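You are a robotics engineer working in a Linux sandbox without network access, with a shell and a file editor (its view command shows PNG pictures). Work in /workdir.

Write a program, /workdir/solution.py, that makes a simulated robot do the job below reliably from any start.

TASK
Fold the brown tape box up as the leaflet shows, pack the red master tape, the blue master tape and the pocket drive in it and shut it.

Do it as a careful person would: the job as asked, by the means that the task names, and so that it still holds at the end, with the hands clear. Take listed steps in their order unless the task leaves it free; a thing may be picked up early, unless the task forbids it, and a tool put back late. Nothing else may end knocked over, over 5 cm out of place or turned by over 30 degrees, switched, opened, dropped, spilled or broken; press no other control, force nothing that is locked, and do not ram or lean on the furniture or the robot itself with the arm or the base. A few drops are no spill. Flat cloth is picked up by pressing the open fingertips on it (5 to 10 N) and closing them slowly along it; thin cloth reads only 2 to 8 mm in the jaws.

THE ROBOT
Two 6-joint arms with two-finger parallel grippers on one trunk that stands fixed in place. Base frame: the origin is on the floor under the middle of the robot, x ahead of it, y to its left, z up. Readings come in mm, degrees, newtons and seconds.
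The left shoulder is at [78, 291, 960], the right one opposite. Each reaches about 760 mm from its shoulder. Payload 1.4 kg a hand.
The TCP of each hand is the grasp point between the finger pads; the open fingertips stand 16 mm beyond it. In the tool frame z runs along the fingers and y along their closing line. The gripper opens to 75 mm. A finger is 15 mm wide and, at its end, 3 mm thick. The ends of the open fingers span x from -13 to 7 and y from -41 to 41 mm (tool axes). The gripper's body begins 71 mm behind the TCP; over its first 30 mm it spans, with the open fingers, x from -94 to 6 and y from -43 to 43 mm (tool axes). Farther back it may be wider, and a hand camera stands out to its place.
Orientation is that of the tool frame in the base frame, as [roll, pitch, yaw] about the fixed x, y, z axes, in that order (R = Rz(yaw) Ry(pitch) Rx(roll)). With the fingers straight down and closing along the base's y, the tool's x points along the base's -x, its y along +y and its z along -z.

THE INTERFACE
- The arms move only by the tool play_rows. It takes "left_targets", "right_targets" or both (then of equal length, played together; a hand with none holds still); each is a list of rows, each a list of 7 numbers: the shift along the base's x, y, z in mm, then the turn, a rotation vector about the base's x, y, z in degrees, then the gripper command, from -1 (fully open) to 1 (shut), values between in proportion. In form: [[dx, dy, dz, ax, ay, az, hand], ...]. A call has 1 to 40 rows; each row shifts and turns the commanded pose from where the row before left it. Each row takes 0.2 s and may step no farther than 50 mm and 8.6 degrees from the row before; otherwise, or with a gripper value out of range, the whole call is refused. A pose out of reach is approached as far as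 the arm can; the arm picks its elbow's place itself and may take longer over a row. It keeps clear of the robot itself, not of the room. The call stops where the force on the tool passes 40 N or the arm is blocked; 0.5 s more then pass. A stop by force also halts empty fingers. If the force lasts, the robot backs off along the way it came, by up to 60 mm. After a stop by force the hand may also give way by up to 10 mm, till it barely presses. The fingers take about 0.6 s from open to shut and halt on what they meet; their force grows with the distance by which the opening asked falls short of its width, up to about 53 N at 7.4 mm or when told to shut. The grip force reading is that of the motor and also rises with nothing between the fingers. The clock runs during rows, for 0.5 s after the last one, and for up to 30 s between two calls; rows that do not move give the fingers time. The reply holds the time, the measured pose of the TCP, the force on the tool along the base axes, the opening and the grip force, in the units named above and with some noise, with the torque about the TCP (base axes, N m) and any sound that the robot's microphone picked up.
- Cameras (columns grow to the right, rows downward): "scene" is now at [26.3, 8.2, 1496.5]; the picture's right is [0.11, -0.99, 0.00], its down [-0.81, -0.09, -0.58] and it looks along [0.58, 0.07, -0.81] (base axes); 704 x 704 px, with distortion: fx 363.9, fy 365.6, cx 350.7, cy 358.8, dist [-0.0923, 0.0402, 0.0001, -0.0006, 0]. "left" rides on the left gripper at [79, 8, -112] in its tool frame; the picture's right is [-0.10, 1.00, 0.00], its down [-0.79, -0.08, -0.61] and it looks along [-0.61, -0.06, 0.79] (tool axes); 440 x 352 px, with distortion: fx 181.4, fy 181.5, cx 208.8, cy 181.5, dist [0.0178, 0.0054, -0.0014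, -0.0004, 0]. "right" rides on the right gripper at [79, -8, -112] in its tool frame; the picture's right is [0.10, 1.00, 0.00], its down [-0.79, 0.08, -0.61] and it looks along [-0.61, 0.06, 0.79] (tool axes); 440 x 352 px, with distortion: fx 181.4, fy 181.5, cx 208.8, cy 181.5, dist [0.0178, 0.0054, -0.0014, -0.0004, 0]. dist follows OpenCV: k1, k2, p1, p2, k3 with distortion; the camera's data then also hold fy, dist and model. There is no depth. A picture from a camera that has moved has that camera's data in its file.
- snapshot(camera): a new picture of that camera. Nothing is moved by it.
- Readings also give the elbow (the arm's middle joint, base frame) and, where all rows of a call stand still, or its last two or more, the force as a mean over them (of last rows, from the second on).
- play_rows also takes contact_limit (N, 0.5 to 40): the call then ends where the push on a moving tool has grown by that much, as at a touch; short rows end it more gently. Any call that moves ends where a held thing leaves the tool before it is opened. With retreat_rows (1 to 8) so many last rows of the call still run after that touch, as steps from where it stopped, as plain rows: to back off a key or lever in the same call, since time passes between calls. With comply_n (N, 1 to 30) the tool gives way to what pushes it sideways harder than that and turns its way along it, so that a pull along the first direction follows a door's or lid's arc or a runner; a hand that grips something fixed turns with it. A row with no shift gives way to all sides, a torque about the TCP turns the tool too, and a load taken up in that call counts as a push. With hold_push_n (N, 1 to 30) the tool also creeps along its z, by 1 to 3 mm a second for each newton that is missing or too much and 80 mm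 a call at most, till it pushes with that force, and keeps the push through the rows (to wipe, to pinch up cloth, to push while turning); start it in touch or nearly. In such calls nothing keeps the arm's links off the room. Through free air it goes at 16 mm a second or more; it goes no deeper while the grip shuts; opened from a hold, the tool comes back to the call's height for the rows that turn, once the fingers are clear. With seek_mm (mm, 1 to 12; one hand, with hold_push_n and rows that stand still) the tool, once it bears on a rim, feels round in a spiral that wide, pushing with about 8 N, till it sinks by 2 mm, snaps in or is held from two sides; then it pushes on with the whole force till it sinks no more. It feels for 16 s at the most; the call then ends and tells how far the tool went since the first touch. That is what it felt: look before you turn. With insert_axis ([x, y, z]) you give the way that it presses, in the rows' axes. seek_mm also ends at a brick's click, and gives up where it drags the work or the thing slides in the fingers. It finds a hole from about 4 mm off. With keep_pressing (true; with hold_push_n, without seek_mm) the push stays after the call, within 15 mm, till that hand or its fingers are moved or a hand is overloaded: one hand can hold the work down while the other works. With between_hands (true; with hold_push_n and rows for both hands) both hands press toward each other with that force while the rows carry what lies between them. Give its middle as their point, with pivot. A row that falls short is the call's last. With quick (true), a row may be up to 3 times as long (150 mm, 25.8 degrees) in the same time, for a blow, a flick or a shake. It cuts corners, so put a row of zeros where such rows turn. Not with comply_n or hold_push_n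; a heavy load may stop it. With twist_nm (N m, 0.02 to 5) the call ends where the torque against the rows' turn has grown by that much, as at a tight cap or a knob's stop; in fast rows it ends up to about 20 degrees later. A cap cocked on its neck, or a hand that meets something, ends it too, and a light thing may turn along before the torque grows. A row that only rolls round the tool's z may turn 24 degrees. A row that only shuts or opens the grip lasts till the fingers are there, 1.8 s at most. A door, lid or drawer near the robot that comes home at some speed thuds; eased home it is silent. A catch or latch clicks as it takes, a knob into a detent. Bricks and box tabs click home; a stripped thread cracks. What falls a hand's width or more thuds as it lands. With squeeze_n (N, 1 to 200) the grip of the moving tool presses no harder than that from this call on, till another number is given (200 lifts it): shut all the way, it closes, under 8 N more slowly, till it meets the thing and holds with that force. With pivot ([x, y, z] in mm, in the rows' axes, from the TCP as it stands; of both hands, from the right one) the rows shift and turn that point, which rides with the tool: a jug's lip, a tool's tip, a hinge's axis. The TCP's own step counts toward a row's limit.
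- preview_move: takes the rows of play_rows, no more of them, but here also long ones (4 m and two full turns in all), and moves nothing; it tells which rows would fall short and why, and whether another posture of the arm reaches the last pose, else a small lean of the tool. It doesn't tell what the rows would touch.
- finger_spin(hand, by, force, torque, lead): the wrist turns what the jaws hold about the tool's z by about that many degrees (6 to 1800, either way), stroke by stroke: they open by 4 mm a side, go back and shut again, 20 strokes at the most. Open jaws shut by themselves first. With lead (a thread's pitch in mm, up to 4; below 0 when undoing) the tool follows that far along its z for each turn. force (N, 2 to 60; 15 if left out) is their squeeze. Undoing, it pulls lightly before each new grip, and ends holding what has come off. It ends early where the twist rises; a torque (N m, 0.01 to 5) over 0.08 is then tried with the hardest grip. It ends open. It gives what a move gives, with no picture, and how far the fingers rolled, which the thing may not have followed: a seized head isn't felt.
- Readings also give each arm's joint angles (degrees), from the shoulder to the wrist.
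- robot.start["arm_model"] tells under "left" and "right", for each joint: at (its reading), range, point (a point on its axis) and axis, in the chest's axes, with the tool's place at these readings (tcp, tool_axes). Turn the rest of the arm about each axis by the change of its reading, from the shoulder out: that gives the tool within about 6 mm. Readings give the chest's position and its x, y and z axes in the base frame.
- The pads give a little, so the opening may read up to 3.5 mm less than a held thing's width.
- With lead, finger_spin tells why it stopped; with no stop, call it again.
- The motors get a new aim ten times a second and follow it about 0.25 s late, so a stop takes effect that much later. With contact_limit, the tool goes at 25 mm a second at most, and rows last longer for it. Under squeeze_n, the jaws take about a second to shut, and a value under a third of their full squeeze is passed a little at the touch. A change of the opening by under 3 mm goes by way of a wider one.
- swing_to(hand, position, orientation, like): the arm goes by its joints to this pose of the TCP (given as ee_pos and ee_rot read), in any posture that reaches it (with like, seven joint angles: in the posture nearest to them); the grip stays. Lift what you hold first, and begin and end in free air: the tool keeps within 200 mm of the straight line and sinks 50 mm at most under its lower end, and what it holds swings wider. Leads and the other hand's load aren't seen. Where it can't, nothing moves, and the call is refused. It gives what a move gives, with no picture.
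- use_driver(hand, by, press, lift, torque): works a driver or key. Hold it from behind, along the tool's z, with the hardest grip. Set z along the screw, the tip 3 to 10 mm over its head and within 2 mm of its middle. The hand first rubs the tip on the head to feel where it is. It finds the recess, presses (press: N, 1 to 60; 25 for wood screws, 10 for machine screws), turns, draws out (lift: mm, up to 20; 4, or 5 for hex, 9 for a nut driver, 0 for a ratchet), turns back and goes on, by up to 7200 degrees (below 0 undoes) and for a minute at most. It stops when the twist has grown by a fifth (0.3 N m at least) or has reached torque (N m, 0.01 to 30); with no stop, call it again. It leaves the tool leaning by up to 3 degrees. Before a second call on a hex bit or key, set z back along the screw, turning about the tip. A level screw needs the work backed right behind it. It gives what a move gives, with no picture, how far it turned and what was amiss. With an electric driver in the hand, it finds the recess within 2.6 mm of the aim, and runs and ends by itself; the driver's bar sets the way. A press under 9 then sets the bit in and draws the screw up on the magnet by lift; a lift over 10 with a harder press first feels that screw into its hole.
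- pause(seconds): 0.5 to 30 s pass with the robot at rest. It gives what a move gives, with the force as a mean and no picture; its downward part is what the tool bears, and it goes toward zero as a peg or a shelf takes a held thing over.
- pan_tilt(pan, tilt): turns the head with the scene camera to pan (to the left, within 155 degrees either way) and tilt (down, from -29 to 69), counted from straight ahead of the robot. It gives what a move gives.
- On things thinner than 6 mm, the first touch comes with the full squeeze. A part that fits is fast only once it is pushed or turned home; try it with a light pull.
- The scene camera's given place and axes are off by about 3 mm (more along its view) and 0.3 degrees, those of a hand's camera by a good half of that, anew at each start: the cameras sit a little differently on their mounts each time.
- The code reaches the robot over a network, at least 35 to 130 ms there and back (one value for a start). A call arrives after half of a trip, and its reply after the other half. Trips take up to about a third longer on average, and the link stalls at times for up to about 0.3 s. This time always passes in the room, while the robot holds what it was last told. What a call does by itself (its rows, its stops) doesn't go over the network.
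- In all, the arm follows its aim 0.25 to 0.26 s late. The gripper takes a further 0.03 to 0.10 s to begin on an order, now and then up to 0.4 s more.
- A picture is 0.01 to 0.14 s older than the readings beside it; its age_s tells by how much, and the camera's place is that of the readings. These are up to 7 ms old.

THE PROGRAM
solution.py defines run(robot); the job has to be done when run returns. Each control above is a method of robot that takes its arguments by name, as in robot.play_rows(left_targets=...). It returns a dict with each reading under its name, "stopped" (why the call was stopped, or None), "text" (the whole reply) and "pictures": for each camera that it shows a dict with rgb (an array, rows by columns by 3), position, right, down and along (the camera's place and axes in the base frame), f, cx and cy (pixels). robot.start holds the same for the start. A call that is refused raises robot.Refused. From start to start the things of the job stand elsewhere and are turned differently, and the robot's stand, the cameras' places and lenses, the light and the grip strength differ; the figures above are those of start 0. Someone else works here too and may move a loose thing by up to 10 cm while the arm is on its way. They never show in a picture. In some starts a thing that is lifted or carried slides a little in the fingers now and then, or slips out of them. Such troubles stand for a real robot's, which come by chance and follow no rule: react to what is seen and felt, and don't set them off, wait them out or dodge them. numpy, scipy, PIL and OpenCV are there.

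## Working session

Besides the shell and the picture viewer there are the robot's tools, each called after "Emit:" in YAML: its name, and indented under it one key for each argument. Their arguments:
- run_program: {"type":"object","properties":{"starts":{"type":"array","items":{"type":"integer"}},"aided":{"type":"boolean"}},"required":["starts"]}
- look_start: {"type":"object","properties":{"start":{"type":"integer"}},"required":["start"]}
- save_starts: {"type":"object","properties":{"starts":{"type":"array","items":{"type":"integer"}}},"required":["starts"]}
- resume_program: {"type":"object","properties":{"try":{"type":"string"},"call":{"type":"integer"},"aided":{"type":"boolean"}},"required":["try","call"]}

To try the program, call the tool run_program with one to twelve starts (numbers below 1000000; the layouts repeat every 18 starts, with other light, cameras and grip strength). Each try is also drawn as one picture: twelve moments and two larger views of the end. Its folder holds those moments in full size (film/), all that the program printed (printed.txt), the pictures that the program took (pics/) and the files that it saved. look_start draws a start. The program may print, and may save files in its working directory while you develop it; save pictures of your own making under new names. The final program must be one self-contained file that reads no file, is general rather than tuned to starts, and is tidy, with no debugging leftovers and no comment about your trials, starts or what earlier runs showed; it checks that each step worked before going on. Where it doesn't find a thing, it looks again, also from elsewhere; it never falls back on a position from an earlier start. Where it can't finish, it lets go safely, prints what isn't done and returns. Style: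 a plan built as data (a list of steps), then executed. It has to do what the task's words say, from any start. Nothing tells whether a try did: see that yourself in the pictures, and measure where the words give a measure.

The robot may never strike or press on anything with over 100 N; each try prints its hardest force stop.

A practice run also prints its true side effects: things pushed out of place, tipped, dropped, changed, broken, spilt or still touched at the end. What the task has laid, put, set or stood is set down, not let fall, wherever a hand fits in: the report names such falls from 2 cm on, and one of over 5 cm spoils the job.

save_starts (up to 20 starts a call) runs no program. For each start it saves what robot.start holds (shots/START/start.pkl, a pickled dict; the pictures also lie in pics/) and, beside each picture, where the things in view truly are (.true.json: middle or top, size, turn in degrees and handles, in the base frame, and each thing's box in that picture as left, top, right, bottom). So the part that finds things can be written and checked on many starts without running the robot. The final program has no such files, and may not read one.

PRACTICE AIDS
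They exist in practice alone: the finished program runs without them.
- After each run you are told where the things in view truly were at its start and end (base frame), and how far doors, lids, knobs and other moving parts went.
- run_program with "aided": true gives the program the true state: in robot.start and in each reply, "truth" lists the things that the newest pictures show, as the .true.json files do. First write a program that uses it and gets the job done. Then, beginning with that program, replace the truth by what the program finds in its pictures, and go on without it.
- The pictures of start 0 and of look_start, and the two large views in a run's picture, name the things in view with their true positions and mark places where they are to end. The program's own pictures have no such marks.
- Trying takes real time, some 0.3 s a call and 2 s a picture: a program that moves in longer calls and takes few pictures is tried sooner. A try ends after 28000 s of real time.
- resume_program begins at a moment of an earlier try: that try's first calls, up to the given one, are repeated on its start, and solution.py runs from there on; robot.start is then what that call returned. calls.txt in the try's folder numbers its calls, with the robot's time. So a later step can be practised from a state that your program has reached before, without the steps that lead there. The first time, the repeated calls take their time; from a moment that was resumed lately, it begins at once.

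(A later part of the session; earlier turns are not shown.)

```bash
cd /workdir; cat src/p3_box.py src/p4_eyes.py
```

```text
# ---------------------------------------------------------------- the box

CARD = 3.0


def mirrored(half):
    return half + [(-x, y) for x, y in half[::-1]]


def box_panels():
    """For each panel of the flat blank: its parent, a point and the axis of its crease, and its outline.

    The box's x runs across it, away from the robot; its y runs from the front wall to the lid.
    """
    panels = {}

    def add(name, parent, pivot, axis, outline):
        panels[name] = (parent, vec(*pivot, 0), vec(*axis, 0), np.array([(x, y, 0.0) for x, y in outline]))

    add("base", None, (0, 0), (1, 0), mirrored([(91.5, -97), (91.5, 96)]))
    add("front wall", "base", (0, -97), (-1, 0), mirrored([(93, -148), (93, -97)]))
    add("wall top", "front wall", (0, -148), (-1, 0), mirrored([(90, -154.5), (90, -148)]))
    add("inner wall", "wall top", (0, -154.5), (-1, 0),
        mirrored([(32, -204.5), (33, -207.5), (67, -207.5), (68, -204.5), (87, -204.5), (89.5, -154.5)]))
    add("back wall", "base", (0, 96), (1, 0), mirrored([(92, 96), (92, 147)]))
    add("lid", "back wall", (0, 147), (1, 0), mirrored([(87.5, 147), (87.5, 331)]))
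    add("flap", "lid", (0, 331), (1, 0), mirrored([(82, 331), (71, 371)]))
    for s, name in ((1, "far"), (-1, "near")):
        def sided(outline):
            return [(s * x, y) for x, y in outline][::s]
        add(name + " side", "base", (s * 91.5, 0), (0, -s), sided([(91.5, -93.5), (143, -93.5), (143, 93), (91.5, 93)]))
        add(name + " front ear", name + " side", (0, -93.5), (-1, 0),
            sided([(94.5, -154), (131.5, -154), (141.5, -134), (141.5, -93.5), (94.5, -93.5)]))
        add(name + " back ear", name + " side", (0, 93), (1, 0),
            sided([(94.5, 93), (141.1, 93), (141.1, 131.5), (131.3, 151), (94.5, 151)]))
        add(name + " wing", "lid", (s * 86.5, 0), (0, -s),
            sided([(86.5, 151), (104, 160), (119, 178), (130, 199), (130, 306), (86.5, 323)]))
    return panels


PANELS = box_panels()
CREASES = [name for name in PANELS if name != "base"]


def placed_panels(angles):
    """The frame of each panel's middle plane in the box's frame, for the angles of the creases."""
    frames = {"base": Frame(Z * CARD / 2, np.eye(3))}
    for name, angle in zip(CREASES, angles):
        parent, pivot, axis, _ = PANELS[name]
        bend, above = turn(axis * angle), frames[parent]
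        frames[name] = Frame(above.origin + above.axes @ (pivot - bend @ pivot), above.axes @ bend)
    return frames


def rim_points(name, step=6.0):
    """Points along a panel's outline, its direction at each, and whether they lie on the panel's crease."""
    parent, pivot, axis, outline = PANELS[name]
    points, directions = [], []
    for a, b in zip(outline, np.roll(outline, -1, 0)):
        length = np.linalg.norm(b - a)
        count = int(length / step)
        points += [a + (b - a) * (i + 0.5) / count for i in range(count)]
        directions += [(b - a) / length] * count
    return np.array(points), np.array(directions), np.linalg.norm(np.cross(points - pivot, axis), axis=1) < 0.1 * bool(parent)


def slab(name):
    """The planes that bound a panel, without its tabs."""
    corners = np.maximum(PANELS[name][3], vec(-999, -204.5, 0))
    return np.unique(ConvexHull(np.vstack([corners + Z * CARD / 2, corners - Z * CARD / 2])).equations.round(6), axis=0)


RIMS = {name: rim_points(name) for name in PANELS}
SLABS = {name: slab(name) for name in PANELS}


def first_met(frames, eye, points):
    """The index of the first panel that the ray from an eye through each point meets; one past the last for none."""
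    depths = np.full((len(frames) + 1, len(points)), 1e6)
    for depth, (name, frame) in zip(depths, frames.items()):
        planes = SLABS[name]
        rate = (points - eye) @ frame.axes @ planes[:, :3].T + 1e-9
        crossing = -(planes[:, :3] @ frame.local(eye) + planes[:, 3]) / rate
        enter, leave = np.where(rate < 0, crossing, 0).max(1), np.where(rate > 0, crossing, np.inf).min(1)
        depth[:] = np.where(enter < leave, enter, np.inf)
    return depths.argmin(0)


def on_table(pose):
    return Frame(vec(*pose[:2], TABLE), rz(pose[2]))


# ---------------------------------------------------------------- seeing

def gripper_parts(opening, laden):
    """Corners, in the tool frame, of convex pieces that cover a gripper and what it holds."""
    parts = [[(x, y, z) for x in (-94, 8) for y in (-49, 49) for z in (-69, -108)],
             [(x, y, z) for x in (-78, -10) for y in (-34, 34) for z in (-100, -160)]]
    if laden:
        parts.append([(x, y, z) for x in (-58, 58) for y in (-32, 32) for z in (4, 25)])
    for s in (1, -1):
        levels = ((-6, 3, 4, 17), (-27, 4, 10, -10), (-78, 7, 26, -75))
        parts.append([(x, s * (opening / 2 + y), z) for low, high, thick, z in levels for x in (low, high) for y in (-1, thick)])
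    return [np.array(part, float) for part in parts]


CUBE = np.array([(x, y, z) for x in (-1, 1) for y in (-1, 1) for z in (-1, 1)], float)


class View:
    """A picture, with the arms' readings at its time."""

    def __init__(self, camera, picture, rig):
        self.camera, self.picture = camera, picture
        self.rgb = picture["rgb"].astype(np.float32)
        self.joints = {hand: rig.joints(hand) for hand in HANDS}
        self.openings = {hand: rig.width(hand) for hand in HANDS}
        self.laden = {hand: rig.laden(hand) for hand in HANDS}
        u, _, vt = np.linalg.svd(np.stack([picture[name] for name in ("right", "down", "along")], 1))
        self.given = Frame(picture["position"], u @ vt)
        self.brown = cv2.GaussianBlur(self.rgb[..., 0] - 0.55 * self.rgb[..., 2], (0, 0), 0.7)
        self.green = cv2.GaussianBlur(0.6 * self.rgb[..., 1], (0, 0), 0.7)
        self.light = cv2.GaussianBlur(self.rgb[..., 0], (0, 0), 2.0) + 25

    def pixels(self, points):
        """Where points, given in the camera's frame, show."""
        p = self.picture
        depth = np.maximum(points[..., 2], 8.0)
        x, y = points[..., 0] / depth, points[..., 1] / depth
        k1, k2, p1, p2, _ = p["dist"]
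        r = np.minimum(x * x + y * y, 2.5)
        scale = 1 + k1 * r + k2 * r * r
        return np.stack([p["f"] * (x * scale + 2 * p1 * x * y + p2 * (r + 2 * x * x)) + p["cx"],
                         p["fy"] * (y * scale + p1 * (r + 2 * y * y) + 2 * p2 * x * y) + p["cy"]], -1)

    def blank_mask(self):
        return np.zeros(self.rgb.shape[:2], np.uint8)

    def paint(self, mask, points):
        """Fills the convex hull of points, given in the camera's frame."""
        points = points[points[:, 2] > 8]
        if len(points) > 2:
            hull = cv2.convexHull(np.round(np.clip(self.pixels(points), -4000, 4000) * 4).astype(np.int32))
            cv2.fillConvexPoly(mask, hull, 1, shift=2)


def sample(image, pixels, order=1, outside=0.0):
    return map_coordinates(image, [pixels[..., 1], pixels[..., 0]], order=order, cval=outside)


class Outline:
    """Points on the box's edges in a view, for a camera pose in the box's frame and the creases' angles.

    Edges show where card ends, and where a standing panel borders on a level one, which is lit better.
    Their normals point away from the brighter side.
    """

    def __init__(self, view, camera, angles, hidden):
        self.view, self.hidden, frames, found = view, hidden, placed_panels(angles), []
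        facing = [np.sign(frame.local(camera.origin)[2]) for frame in frames.values()]
        lit = np.array([side * frame.axes[2, 2] for side, frame in zip(facing, frames.values())] + [0.0])
        for index, (name, frame) in enumerate(frames.items()):
            points, directions, on_crease = RIMS[name]
            across = np.cross(directions, points - frame.local(camera.origin)) * -facing[index]
            across /= np.linalg.norm(across, axis=1)[:, None]
            outward = np.sign(across[:, 2])
            outer_face = np.where(outward * frame.axes[2, 2] < -0.7, -outward, outward)
            for inner, face in [(0, outer_face), (1, np.full(len(points), facing[index]))][:1 + int(lit[index] < 0.5)]:
                shift = np.outer(face, Z) + np.cross(Z, directions) * (on_crease & (face > 0))[:, None]
                found.append(np.column_stack([np.tile((index, inner), (len(points), 1)), points + shift * CARD / 2, directions, across]))
        found = np.vstack(found)
        self.panel, self.inner, self.points, self.directions = found[:, 0].astype(int), found[:, 1] > 0, found[:, 2:5], found[:, 5:8]
        places, across = self.in_box(angles, self.points), self.in_box(angles, found[:, 8:], 0)
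        self.at, depth = view.pixels(camera.local(places)), camera.local(places)[:, 2]
        along, beside = (view.pixels(camera.local(places + step)) - self.at for step in (self.in_box(angles, self.directions, 0), across))
        scale = np.linalg.norm(along, axis=1) + 1e-9
        self.normals = along[:, ::-1] * vec(1, -1) / scale[:, None]
        pixels_per_mm = (beside * self.normals).sum(1) + 1e-9
        self.normals *= (np.sign(pixels_per_mm) * (1 - 2 * self.inner))[:, None]
        self.weights = np.minimum(1.0, 1.5 * scale)
        keep = (depth > 40) & (scale > 0.1)
        for reach in (-3.0, 3.0):
            keep &= sample(hidden, self.at + reach * self.normals, 0, 1) == 0
        for reach in (3.0, 5.0, -2.0):
            met = first_met(frames, camera.origin, (places + across * (reach / np.abs(pixels_per_mm))[:, None])[keep])
            if reach > 0:
                keep[keep] = np.where(self.inner[keep], lit[met] > 0.9, met == len(frames))
            else:
                keep[keep] = ~self.inner[keep] | (met == self.panel[keep])
        for name in ("panel", "inner", "points", "directions", "at", "normals", "weights"):
            setattr(self, name, getattr(self, name)[keep])
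        # Points of several panels that fall on one edge count once.
        apart = self.at - self.at[:, None]
        across, along = (np.abs((apart * way[:, None]).sum(2)) for way in (self.normals, self.normals[:, ::-1] * vec(1, -1)))
        self.weights /= ((across < 1.5) & (along < 3 * scale[keep, None])).sum(1)

    def in_box(self, angles, vectors, are_points=1):
        frames = list(placed_panels(angles).values())
        axes, origins = np.array([f.axes for f in frames]), np.array([f.origin for f in frames])
        return np.einsum("nij,nj->ni", axes[self.panel], vectors) + are_points * origins[self.panel]

    def pixels(self, camera, angles):
        return self.view.pixels(camera.local(self.in_box(angles, self.points)))

    def profiles(self, reach):
        """How sharp an edge there is, from 0 to 1, at each half pixel along each point's normal."""
        offsets = np.arange(-reach - 1, reach + 1.1, 0.5)
        pixels = self.at[:, None] + self.normals[:, None] * offsets[:, None]
        level = np.where(self.inner[:, None], sample(self.view.green, pixels), sample(self.view.brown, pixels))
        clear = sample(self.hidden, pixels, 0, 1) == 0
        drop = (level[:, :-4] - level[:, 4:]) * clear[:, :-4] * clear[:, 4:]
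        return offsets[2:-2], drop, np.tanh(np.maximum(drop, 0) / (0.16 * sample(self.view.light, pixels[:, 2:-2], outside=25)))

    def edges(self, reach):
        """For each point, how far along its normal the nearest edge lies, and how much that counts."""
        offsets, drop, sharp = self.profiles(reach + 1)
        peak = np.clip((np.maximum(drop, 0) * np.exp(-0.5 * (offsets / reach) ** 2)).argmax(1), 1, len(offsets) - 2)
        before, best, after = (drop[np.arange(len(peak)), peak + k] for k in (-1, 0, 1))
        between = np.clip(0.5 * (before - after) / np.minimum(before - 2 * best + after, -1e-6), -1, 1)
        return offsets[peak] + 0.5 * between, self.weights * sharp[np.arange(len(peak)), peak] ** 2

    def crosswise(self, angles):
        """For each point, how much its edge runs across the box rather than along it."""
        return np.clip(2 - 2 * self.in_box(angles, self.directions, 0)[:, 1] ** 2, 0, 1)

    def support(self, reach=1.5):
        """For each point, how well the picture shows an edge there."""
        return self.profiles(reach)[2].max(1) if len(self.at) else np.zeros(0)


ITEMS = {"pocket drive": (96.0, 50.0), "red tape": (80.0, 58.0), "blue tape": (80.0, 58.0)}
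THICK = 16.0
MAT_DEPTH = 320.0

POSE, ANGLES = slice(0, 3), slice(3, 17)
ARM = {"left": slice(17, 29), "right": slice(29, 41)}
MOUNT = {"left": slice(41, 47), "right": slice(47, 53), "scene": slice(53, 59)}
STATES, UNKNOWNS = 59, 21
ARM_SPREAD = vec(1.0, 1.0, 1.2, 2.5, 2.0, 2.0, 0.08, 0.15, 0.4, 14, 10, 8)


class Eyes:
    """A Kalman filter over the box's pose, its creases, and the errors of the arms and cameras."""

    def __init__(self, rig):
        self.rig, self.state, spread = rig, np.zeros(STATES), np.full(STATES, 0.02)
        for hand in HANDS:
            self.state[ARM[hand]][6:9] = 0.03, 0.25, 0.5
            spread[ARM[hand]] = ARM_SPREAD
            spread[MOUNT[hand]] = 1.3, 1.3, 1.8, 0.17, 0.17, 0.17
            rig.errors[hand] = self.state[ARM[hand]]
        spread[MOUNT["scene"]] = 2.5, 2.5, 3.5, 0.25, 0.25, 0.25
        self.covariance = np.diag(spread ** 2)
        self.pinned, self.random = set(), np.random.default_rng(0)

    @property
    def pose(self):
        return self.state[POSE].copy()

    @property
    def box(self):
        return on_table(self.pose)

    def angle(self, crease):
        return self.state[ANGLES][CREASES.index(crease)]

    def expect(self, index, value, spread):
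        self.state[index] = value
        self.covariance[index, :] = self.covariance[:, index] = 0
        self.covariance[index, index] = spread ** 2

    def folded(self, crease, angle, spread=3.0):
        self.expect(ANGLES.start + CREASES.index(crease), angle, spread)

    def pin(self, crease, angle):
        """The crease is locked at an angle for good."""
        self.folded(crease, angle, 0.3)
        self.pinned.add(crease)

    def moved(self, pose=None, spread=4.0):
        """The box was touched, or put at a pose."""
        if pose is not None:
            self.state[POSE] = pose
        self.covariance[POSE, POSE] += np.diag(vec(spread, spread, spread / 3) ** 2)

    def doubt(self, amount, camera):
        """Lets the box's pose and its folded creases drift by some share of their range, and a camera's arm a little."""
        self.moved(spread=12 * amount)
        loose = [abs(self.angle(crease)) > 2 and crease not in self.pinned for crease in CREASES]
        self.covariance[ANGLES, ANGLES] += np.diag(vec(*loose) * (7 * amount) ** 2)
        if camera in HANDS:
            self.covariance[ARM[camera], ARM[camera]] += np.diag((0.04 * ARM_SPREAD) ** 2)

    def take(self, camera):
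        self.rig.wait(0.5)
        return View(camera, self.rig.robot.snapshot(camera=camera)["pictures"][camera], self.rig)

    def camera(self, view, state=None):
        """Where a view's camera truly is."""
        state = self.state if state is None else state
< truncated lines 303-322 >
... + 28 * CUBE, vec(-10, 0, -135) + 14 * CUBE]))
                for a, b, radius in zip(joints[1:4], joints[2:5], (48, 42, 42)):
                    ends = camera.local(np.array([a, b]) + errors[9:12])
                    view.paint(mask, np.vstack([end + radius * CUBE for end in np.linspace(*ends, 4)]))
            for part in parts:
                view.paint(mask, tool.world(part))
        return cv2.dilate(mask, np.ones((5, 5), np.uint8))

    def outline(self, view, angles=None):
        return Outline(view, self.camera(view).seen_from(self.box), self.state[ANGLES] if angles is None else angles,
                       self.hidden(view))

    def trust_head(self):
        """Takes the head's camera as the reference from now on."""
        for index in range(MOUNT["scene"].start, MOUNT["scene"].stop):
            self.expect(index, self.state[index], 0.01)

    def fit(self, view, guesses=({},), poses=()):
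        """Fits the box's silhouette to a view, for each guess at the angles of creases; says whether the box was found.

        It is sought near its last pose and near the given ones.
        """
        hidden, trials, before = self.hidden(view), [], (self.state.copy(), self.covariance.copy())
        for pose in [(), *poses]:
            for guess in guesses:
                for index, (value, spread) in enumerate(zip(pose, (8.0, 8.0, 3.0))):
                    self.expect(index, value, spread)
                for crease, angle in guess.items():
                    self.folded(crease, angle, 8.5)
                trials.append(self.trial(view, hidden))
                self.state[:], self.covariance = before[0], before[1].copy()
        _, state, covariance = max(trials, key=lambda trial: trial[0])
        if state is None:
            return False
        self.state[:], self.covariance = state, covariance
        return True

    def trial(self, view, hidden):
        """The score of the best silhouette near the expected one, and the filter's state and covariance with it."""
        failure = -np.inf, None, None
        seen = lambda state: self.camera(view, state).seen_from(on_table(state[POSE]))
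        camera, angles = seen(self.state), self.state[ANGLES].copy()
        # The unknowns: a nudge of the camera, changes of the angles, and how far blur shifts all edges.
        link = np.zeros((UNKNOWNS, STATES))
        for i, step in enumerate(0.01 * np.eye(STATES)):
            other = seen(self.state + step).seen_from(camera)
            link[:6, i] = np.r_[other.origin, turn_of(other.axes)] / 0.01
        link[6:-1, ANGLES] = np.eye(len(CREASES))
        jitter = vec(0.6, 0.6, 0.6, 0.25, 0.25, 0.25) * (0.25 if view.camera == "scene" else 1.0)
        prior = link @ self.covariance @ link.T + np.diag(np.r_[jitter, np.zeros(len(CREASES)), 0.4] ** 2)
        firmness, change = np.linalg.inv(prior), np.zeros(UNKNOWNS)
        for reach in (None, 6.0, 4.0, 2.5, 2.0):
            outline = Outline(view, camera.nudged(change), angles + change[6:-1], hidden)
            if len(outline.at) < 25:
                return failure
            shift = lambda c: ((outline.pixels(camera.nudged(c), angles + c[6:-1]) - outline.at) * outline.normals).sum(1) + c[-1]
            slopes = np.stack([(shift(change + 0.05 * e) - change[-1]) / 0.05 for e in np.eye(UNKNOWNS)], 1)
            if reach is None:
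                change = self.search(outline, slopes, prior)
                continue
            edge, trust = outline.edges(reach)
            step = np.zeros(UNKNOWNS)
            for _ in range(6):
                weights = 0.6 * trust / (1 + ((edge - change[-1] - slopes @ step) / (0.35 * reach)) ** 2) ** 2
                information = slopes.T @ (slopes * weights[:, None]) + firmness
                step = np.linalg.solve(information, slopes.T @ (weights * (edge - change[-1])) - firmness @ change)
            change = change + step
        support, surprise = outline.support(), change @ firmness @ change
        crosswise = outline.crosswise(angles + change[6:-1])
        shares = [(share @ support + 2) / (share.sum() + 2) for share in outline.weights * np.array([crosswise, 1 - crosswise])]
        self.last = shares, surprise, len(support)  # DEV
        if min(shares) < 0.45 or np.mean(shares) < 0.55 or surprise > 80:
            return failure
        gain = self.covariance @ link.T @ firmness
        return (outline.weights @ (support - 0.45) - 0.2 * surprise, self.state + gain @ change,
                self.covariance - gain @ (prior - np.linalg.inv(information)) @ gain.T)

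    def search(self, outline, slopes, prior):
        """The change, among those that the prior allows, that lays the most points on edges."""
        reach = float(np.clip(np.ceil(3 * np.sqrt(np.einsum("ij,jk,ik->i", slopes, prior, slopes)).max()), 4, 45))
        offsets, _, sharp = outline.profiles(reach)
        root, middle, spread = np.linalg.cholesky(prior), np.zeros(UNKNOWNS), 1.3 * np.eye(UNKNOWNS)
        for blur in np.geomspace(reach / 6, 0.8, 7):
            soft = cv2.GaussianBlur(cv2.dilate(sharp, np.ones((1, 2 * int(blur) + 1))), (0, 1), 2 * blur) * outline.weights[:, None]
            trials = middle + self.random.normal(size=(1200, UNKNOWNS)) @ spread.T
            index = np.clip(np.round((trials @ (slopes @ root).T - offsets[0]) * 2), 0, len(offsets) - 1).astype(int)
            scores = soft[np.arange(len(soft)), index].sum(1) - 0.3 * (trials ** 2).sum(1)
            best = trials[np.argsort(-scores)[:60]]
            middle, spread = best.mean(0), np.linalg.cholesky(1.3 * np.cov(best.T) + 1e-4 * np.eye(UNKNOWNS))
        return root @ middle

    def overhead(self, view, image, frame, count, pitch, height):
        """An image of a view, redrawn as from above at a height, count cells to each side of a frame's origin."""
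        line = pitch * np.arange(-count, count + 1, dtype=np.float32)
        plane = frame.seen_from(self.camera(view))
        origin, axes = plane.at(0, 0, height).astype(np.float32), plane.axes.astype(np.float32)
        pixels = view.pixels(origin + line[:, None, None] * axes[:, 0] + line[:, None] * axes[:, 1]).astype(np.float32)
        return cv2.remap(image, pixels, None, cv2.INTER_LINEAR)

    def match(self, view, names, centre, reach, pitch, yaws):
        """For each named item, the scores and the poses of its best matches near a centre.

        Colour counts only in the head's view, since labels glare in the hands' views; there the word on the drive helps.
        """
        image = np.dstack([np.log(view.rgb + 20), 1 - self.hidden(view)]).astype(np.float32)
        cells, margin = int(reach / pitch), int(64 / pitch)
        line, best = pitch * np.arange(-cells - margin, cells + margin + 1), {name: [] for name in names}
        size = lambda length: 2 * int(length / pitch / 2) + 1
        step = max(1, int(round((2.5 if view.camera == "scene" else 1.5) / pitch)))

        def at(plane, x, y):
            i, j = (margin + int(round(d / pitch)) for d in (x, y))
            return plane[i:i + 2 * cells + 1, j:j + 2 * cells + 1]
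        for yaw in yaws:
            frame = on_table((*centre, yaw))
            eye = frame.local(self.camera(view).origin)
            foot, top = (self.overhead(view, image, frame, cells + margin, pitch, height) for height in (0, THICK))
            edges = {}
            for axis in (0, 1):
                sharp = []
                for plane in (foot, top):
                    smooth = cv2.blur(plane, (size(20), 1) if axis == 0 else (1, size(20)))
                    ahead, behind = np.roll(smooth, step, axis), np.roll(smooth, -step, axis)
                    change = cv2.transform(cv2.absdiff(ahead, behind), np.array([[1, 1, 1, 0]], np.float32))
                    sharp.append(np.where(ahead[..., 3] + behind[..., 3] > 1.9, change / (change + 0.25), 0.3))
                for sign in (1, -1):
                    faces_eye = np.expand_dims(sign * (eye[axis] - line) > 0, 1 - axis)
                    edges[axis, sign] = np.where(faces_eye, *sharp)
            patch = cv2.blur(top, (size(12), size(50)))
            label, body = at(patch, 0, 14), at(patch, 0, -14)
            lighter = (label[..., :3].sum(-1) > body[..., :3].sum(-1))[..., None]
            label, body = np.where(lighter, label, body), np.where(lighter, body, label)
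            tint = body[..., 0] - body[..., 1] - label[..., 0] + label[..., 1]
            strip = cv2.blur(top[..., 1], (size(4), size(32)))
            lettering = np.minimum(at(strip, 0, 10), at(strip, 0, -10)) - at(strip, 0, 0)
            glare = at(cv2.blur((top[..., 1] > np.log(250)).astype(np.float32), (size(40), size(80))), 0, 0) > 0.15
            lettering = np.maximum(lettering, np.where(glare, 0.03, -0.01))
            colours = {"pocket drive": np.minimum(0.03 + 2 * lettering, label[..., 2] - np.log(72)),
                       "red tape": np.minimum(tint, body[..., 0] - body[..., 1] - 0.2),
                       "blue tape": np.minimum(0.1 - tint, body[..., 2] - body[..., 0] - 0.2)}
            strokes = np.abs(np.roll(top[..., 1], 1, 0) - np.roll(top[..., 1], -1, 0)) * (top[..., 3] > 0.95)
            strokes = strokes / (strokes + 0.1 * pitch)
            word, beside, beyond = (cv2.blur(strokes, (size(across), size(along))) for across, along in ((12, 50), (6, 50), (12, 8)))
            word = at(word, 0, 0) - (at(beside, 0, 12) + at(beside, 0, -12) + at(beyond, 38, 0) + at(beyond, -38, 0)) / 4
            x, y = (line[margin:-margin] + (frame.origin @ frame.axes)[axis] for axis in (0, 1))
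            unlikely = np.maximum(0.8 - np.minimum(label[..., 3], body[..., 3]), 0) + np.maximum(np.hypot(x[:, None], y) - 780, 0) / 300
            for name in names:
                sides = []
                for (axis, sign), edge in edges.items():
                    out, along = ITEMS[name][axis] / 2, ITEMS[name][1 - axis] / 2 - 12
                    spots = np.linspace(-along, along, 2 + 2 * axis)
                    sides.append(sum(at(edge, *(sign * out, spot)[::1 - 2 * axis]) - 0.5 * at(edge, *(sign * (out + 10), spot)[::1 - 2 * axis])
                                     for spot in spots) / len(spots))
                score = (sum(sides) / 4 + np.minimum.reduce(sides)) / 2 - unlikely
                if view.camera == "scene":
                    score += 2 * np.minimum(colours[name] - 0.15, 0)
                elif name == "pocket drive":
                    score += 0.7 * np.maximum(word - 0.1, 0)
                for _ in range(3):
                    cell = np.array(np.unravel_index(score.argmax(), score.shape))
                    best[name].append((float(score.max()), vec(*frame.at(*(pitch * (cell - cells)))[:2], yaw)))
                    score = cv2.circle(score, (int(cell[1]), int(cell[0])), int(40 / pitch), -9.0, -1)
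        return {name: sorted(found, key=lambda match: -match[0]) for name, found in best.items()}

    def refine(self, view, name, pose, reach=16.0):
        """The score and the pose of an item's best match near a pose; one that is turned much the same way is preferred."""
        matches = self.match(view, [name], pose[:2], reach, 1.5, np.arange(0, 180, 3.0))[name]
        _, best = max(matches, key=lambda match: match[0] + 0.1 * (abs(wrap(match[1][2] - pose[2], 180)) < 15))
        return self.match(view, [name], best[:2], 5.0, 1.0, best[2] + np.arange(-3, 3.1, 1.0))[name][0]

    def items(self, view, names, known, misled):
        """The scores and poses of the named items in a view of the desk, given where they were and where they proved not to be."""
        matches, found = self.match(view, names, vec(500, -170), 380, 2.5, np.arange(0, 180, 6.0)), {}
        near = lambda pose, places, reach: any(np.linalg.norm(pose[:2] - place[:2]) < reach for place in places)
        for name in sorted(names, key=lambda name: "tape" not in name):
            def merit(match):
                score, pose = match
                return (score + 0.1 * near(pose, [known[name]] if name in known else [], 20) - 0.2 * near(pose, misled[name], 20)
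                        - near(pose, [other for _, other in found.values()], 46))
            found[name] = self.refine(view, name, max(matches[name], key=merit)[1])
        return found

    def locate(self, view, guesses):
        """Searches the whole desk for the box, as it is now folded."""
        middle, cells, pitch, margin = vec(440, 130), 75, 4.0, 110
        image = self.overhead(view, np.dstack([view.brown, view.light, 1 - self.hidden(view)]), on_table((*middle, 0)),
                              cells + margin, pitch, CARD)
        brown, clear = cv2.GaussianBlur(image[..., 0], (0, 0), 1.0), cv2.erode(image[..., 2], np.ones((5, 5)))
        slope = np.stack(np.gradient(brown), -1) * (clear / (0.05 * image[..., 1] + 1e-3))[..., None]
        ways = [np.tanh(-slope @ vec(cosd(a), sind(a))).astype(np.float32) for a in range(0, 360, 15)]
        camera, matches = self.camera(view), []
        rows = columns = 2 * cells + 1
        for yaw in np.arange(-60, 61, 2.0):
            box = on_table((*middle, yaw))
            outline = Outline(view, camera.seen_from(box), self.state[ANGLES], view.blank_mask())
            rays = box.world(outline.in_box(self.state[ANGLES], outline.points)[~outline.inner]) - camera.origin
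            spots = camera.origin + rays * (TABLE + CARD - camera.origin[2]) / rays[:, 2:]
            planes = np.cross(camera.axes[:, :2] @ (outline.normals[~outline.inner, ::-1] * vec(-1, 1)).T, rays.T, axis=0).T
            score = np.zeros((rows, columns), np.float32)
            for (i, j), plane in zip(np.round((spots - box.origin)[:, :2] / pitch).astype(int) + margin, planes):
                score += ways[int(round(atan2d(plane[1], plane[0]) / 15)) % 24][i:i + rows, j:j + columns]
            cell = np.array(np.unravel_index(score.argmax(), score.shape))
            matches.append((score.max() / len(spots), vec(*(middle + pitch * (cell - cells)), yaw)))
        matches.sort(key=lambda match: -match[0])
        poses = [self.pose]
        for score, pose in matches:
            if score > 0.85 * matches[0][0] and all(np.any(np.abs(pose - other) > (12, 12, 5)) for other in poses):
                poses.append(pose)
        return self.fit(view, guesses, poses[1:4])

    def desk_edge(self, view):
        """The x of the desk's near edge, from the two long edges of the mat that lies along it."""
        middle, cells, pitch = 440.0, 160, 2.5
        image = self.overhead(view, np.dstack([np.log(view.rgb[..., 2] + 20), 1 - self.hidden(view)]),
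                              on_table((middle, -150, 0)), cells, pitch, 0)
        rise = (np.tanh(2 * (image[4:, :, 0] - image[:-4, :, 0])) * (image[4:, :, 1] * image[:-4, :, 1] > 0.9)).sum(1)
        depth = int(MAT_DEPTH / pitch)
        both = rise[depth:] + 0.5 * cv2.dilate(rise, np.ones((7, 1))).ravel()[:-depth]
        return middle + pitch * (both.argmax() + 2 - cells)
```

```bash
cd /workdir; sed -n 205,235p src/p4_eyes.py; cat src/p5_job.py
```

```text
        self.rig.wait(0.5)
        return View(camera, self.rig.robot.snapshot(camera=camera)["pictures"][camera], self.rig)

    def camera(self, view, state=None):
        """Where a view's camera truly is."""
        state = self.state if state is None else state
        frame = view.given
        if view.camera in HANDS:
            q = view.joints[view.camera]
            read, true = Frame(*forward(view.camera, q)[:2]), Frame(*true_pose(view.camera, q, state[ARM[view.camera]]))
            mount = frame.seen_from(read)
            frame = Frame(true.at(*mount.origin), true.axes @ mount.axes)
        return frame.nudged(state[MOUNT[view.camera]])

    def hidden(self, view):
        """The part of a view that the robot itself covers."""
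        mask, camera = view.blank_mask(), self.camera(view)
        if view.camera == "scene":
            view.paint(mask, camera.local(np.array([(x, y, 960) for x in (-40, 130) for y in np.linspace(-360, 360, 7)])))
        for hand in HANDS:
            errors = self.state[ARM[hand]]
            tcp, axes, joints, _ = forward(hand, bent(hand, view.joints[hand], errors))
            tool = Frame(tcp + errors[9:12], axes).seen_from(camera)
            parts = gripper_parts(view.openings[hand], view.laden[hand])
            if hand != view.camera:
                parts.append(np.vstack([vec(85, 0, -118) + 28 * CUBE, vec(-10, 0, -135) + 14 * CUBE]))
                for a, b, radius in zip(joints[1:4], joints[2:5], (48, 42, 42)):
                    ends = camera.local(np.array([a, b]) + errors[9:12])
                    view.paint(mask, np.vstack([end + radius * CUBE for end in np.linspace(*ends, 4)]))
            for part in parts:
                view.paint(mask, tool.world(part))


# ---------------------------------------------------------------- what is known of the scene

class Job:
    """The robot, and where the box and the things are."""

    def __init__(self, robot):
        self.rig = Rig(robot)
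        self.eyes = Eyes(self.rig)
        self.items, self.packed, self.desk_edge, self.guesses = {}, [], None, [{}]
        self.misled = {name: [] for name in ITEMS}

    @property
    def box(self):
        return self.eyes.box

    def expect(self, *guesses):
        """The box is about to be worked on; its creases will be at one of these guesses when it is next seen."""
        self.guesses = list(guesses)
        self.eyes.moved()

    def see(self, camera, find, doubts):
        """Brings the box's pose, its creases and the arm's errors up to date with a camera's picture."""
        view = self.eyes.take(camera)
        for amount in doubts:
            self.eyes.doubt(amount, camera)
            found = find(view, self.guesses)
            check(self, view, found, self.guesses, 'overview' * (find == self.eyes.locate))  # DEV
            if found:
                self.guesses = [{}]
                return view
        raise Trouble("the box is not to be seen by the %s camera" % camera)

    def look(self, camera):
        self.see(camera, self.eyes.fit, (0.2, 1.0))

    def overview(self):
        """Finds the box with the head's camera, the hands out of the way."""
        self.rig.park(*HANDS)
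        return self.see("scene", self.eyes.locate, (0.3, 1.0, 2.0))

    def find_items(self):
        """Finds the things that are not yet packed."""
        names = [name for name in ITEMS if name not in self.packed]
        view = self.overview()
        for name, (score, pose) in self.eyes.items(view, names, self.items, self.misled).items():
            self.items[name] = pose
            check_item(self, view, name, score, self.items[name])  # DEV
            if score < 0.3:
                raise Trouble("the %s is not to be seen" % name)

    def approach(self, hand, aim, height=75.0, from_above=False):
        """Takes a hand to the goal that aim gives, and looks, until the box is seen where it was taken to be."""
        for _ in range(3):
            goal, guesses = aim(), self.guesses
            self.rig.travel(height, **{hand: goal})
            if from_above:
                with contextlib.suppress(Trouble):
                    self.look("scene")
                self.guesses = guesses
            self.look(hand)
            if np.linalg.norm(aim().place - goal.place) < 15:
                return
        raise Trouble("the box does not keep still")

    def station(self, purpose):
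        """The pose of the box at which the hands reach what they have to, with the box well on the desk.

        To get behind the lid the left arm swings wide, so the box then lies to the right, away from the room's side wall.
        """
        edge = self.desk_edge
        near = max(310, edge + 16)
        return vec(*{"far side": (max(395, edge + 60), 140, 18),
                     "near side": (near + 80, 130, 22),
                     "walls": (max(402, edge + 60), 128, 12 if edge < 175 else 6 if edge < 275 else 0),
                     "far wing": (max(388, edge + 80), 20, 8),
                     "near wing": (near + 138, 5, 12),
                     "flap": (max(410, edge + 90), 10, 4),
                     "packing": (max(400, edge + 70), 15, 0),
                     "lid": (max(398, edge + 68), -62, 0)}[purpose])


def survey(job):
    """Finds the desk, the box and the things, and learns the arms' errors from the hands' views of the blank."""
    job.desk_edge = job.eyes.desk_edge(job.overview())
    say('desk', job.desk_edge)  # DEV
    for height, spin in ((140, 0), (100, 80)):
        job.rig.travel(**{hand: Goal(vec(340, y, TABLE + height), rz(-side_of(hand) * spin) @ DOWN, OPEN)
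                          for hand, y in (("left", 230), ("right", -70))})
        for hand in HANDS:
            job.look(hand)
    job.find_items()
    job.eyes.trust_head()


# ---------------------------------------------------------------- pressing and sliding

def press_down(goal, force):
    """Sinks gently from above a goal and builds up a push."""
    return [goal.but(place=goal.place + 12 * Z, pace=16.0), goal.but(pace=6.0), goal.but(force=-force * Z, rows=4)]


def lift_off(rig, hand, height=30.0):
    goal = rig.goal[hand].eased()
    rig.go(hand, goal, goal.but(place=goal.place + 8 * Z, rows=1), goal.but(place=goal.place + height * Z, rows=1, pace=25.0))


def slide(rig, hand, goal, shift, push, grip):
    """Presses the fingertips on a flat thing and drags it along; grip is the share of the push that friction takes."""
    pulling = goal.but(force=push * (grip * unit(shift) - Z), rows=2)
    end = pulling.but(place=goal.place + shift, pace=9.0)
    rig.go(hand, *press_down(goal, push), pulling, end, end.but(rows=2))
    tell(JOB, hand, 'slid', Frame(vec(0, 0, TABLE), np.eye(3)))  # DEV
    rig.go(hand, end.but(place=vec(*rig.where(hand)[:2], goal.place[2]), force=-push * Z, rows=2))
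    lift_off(rig, hand)


def fingertips_on(rig, hand, spot, elbow):
    """The shut fingertips on a spot, the hand leaning as far as it has to in order to reach it."""
    outward = atan2d(*(spot - shoulder(hand))[1::-1])
    leaning = [Goal(spot, rz(outward) @ ry(-lean) @ rz(-90 * side_of(hand)) @ DOWN, 0) for lean in range(0, 51, 5)]
    return next((goal for goal in leaning if rig.reaches(hand, goal, elbow)), leaning[-1])


def hold_down(job, hand, y, push, lean):
    """Presses the shut fingertips on the box, the hand leaning away from the other one."""
    goal = lambda height: Goal(job.box.at(0, y, height), job.box.axes @ rx(-side_of(hand) * lean) @ DOWN, 0)
    job.approach(hand, lambda: goal(70))
    job.rig.go(hand, *press_down(goal(1), push))


def bring_box(job, pose, good=lambda: False):
    """Slides the box toward a pose until it is there or otherwise lies well."""
    for _ in range(7):
        if good() or np.all(np.abs(job.eyes.pose - pose) < (9, 14, 3.5)):
            return
        if not shift_box(job, pose) and not drag_box(job, pose):
            return
        job.overview()
        say('  moved', REC.angles())  # DEV
    raise Trouble("the box would not slide into place")


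def shift_box(job, pose):
    """Takes the box by a standing wall and slides it to a pose; says whether there was a wall within reach."""
    rig, eyes = job.rig, job.eyes

    def way(grip):
        _, x, y, spin = grip
        start = eyes.pose
        count = int(max(2, np.linalg.norm(pose[:2] - start[:2]) / 40, abs(pose[2] - start[2]) / 6))
        return [Goal(frame.at(x, y, 30), frame.axes @ rz(spin) @ DOWN, 0, pace=16.0)
                for frame in map(on_table, np.linspace(start, pose, count + 1))]
    grips = [(hand, 0, -94, 0) for hand in HANDS[::-1] if eyes.angle("inner wall") > 75]
    grips += [(hand, side * 92, y, spin) for side, name in ((1, "far side"), (-1, "near side")) if eyes.angle(name) > 70
              for hand in HANDS for y in (30, 0, 55, -40) for spin in (-90, 90)]
    grip = next((grip for grip in grips if all(rig.reaches(grip[0], goal, 8) and goal.place[0] > 255 for goal in way(grip))), None)
    if grip is None:
        return False
    hand, over = grip[0], lambda goal: goal.but(place=goal.place + 45 * Z, opening=40)
    job.approach(hand, lambda: over(way(grip)[0]))
    path = way(grip)
    rig.go(hand, over(path[0]), path[0].but(opening=40), path[0], path[0].but(rows=3), *path[1:], path[-1].but(rows=2))
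    rig.go(hand, path[-1].but(opening=40, rows=2), over(path[-1]))
    eyes.moved(pose, 8.0)
    return True


def drag_box(job, pose):
    """Presses on the base and drags the box, which hardly turns that way, toward a pose; says whether that could help."""
    goal = lambda height: fingertips_on(job.rig, "left", job.box.at(0, 55, height), 25)
    shift = lambda: on_table(pose).at(0, 55) - job.box.at(0, 55)
    if np.linalg.norm(shift()) < 9:
        return False
    job.approach("left", lambda: goal(70))
    slide(job.rig, "left", goal(1), unit(shift()) * min(130.0, np.linalg.norm(shift())), 7.0, 0.55)
    job.eyes.moved(spread=30.0)
    return True
```

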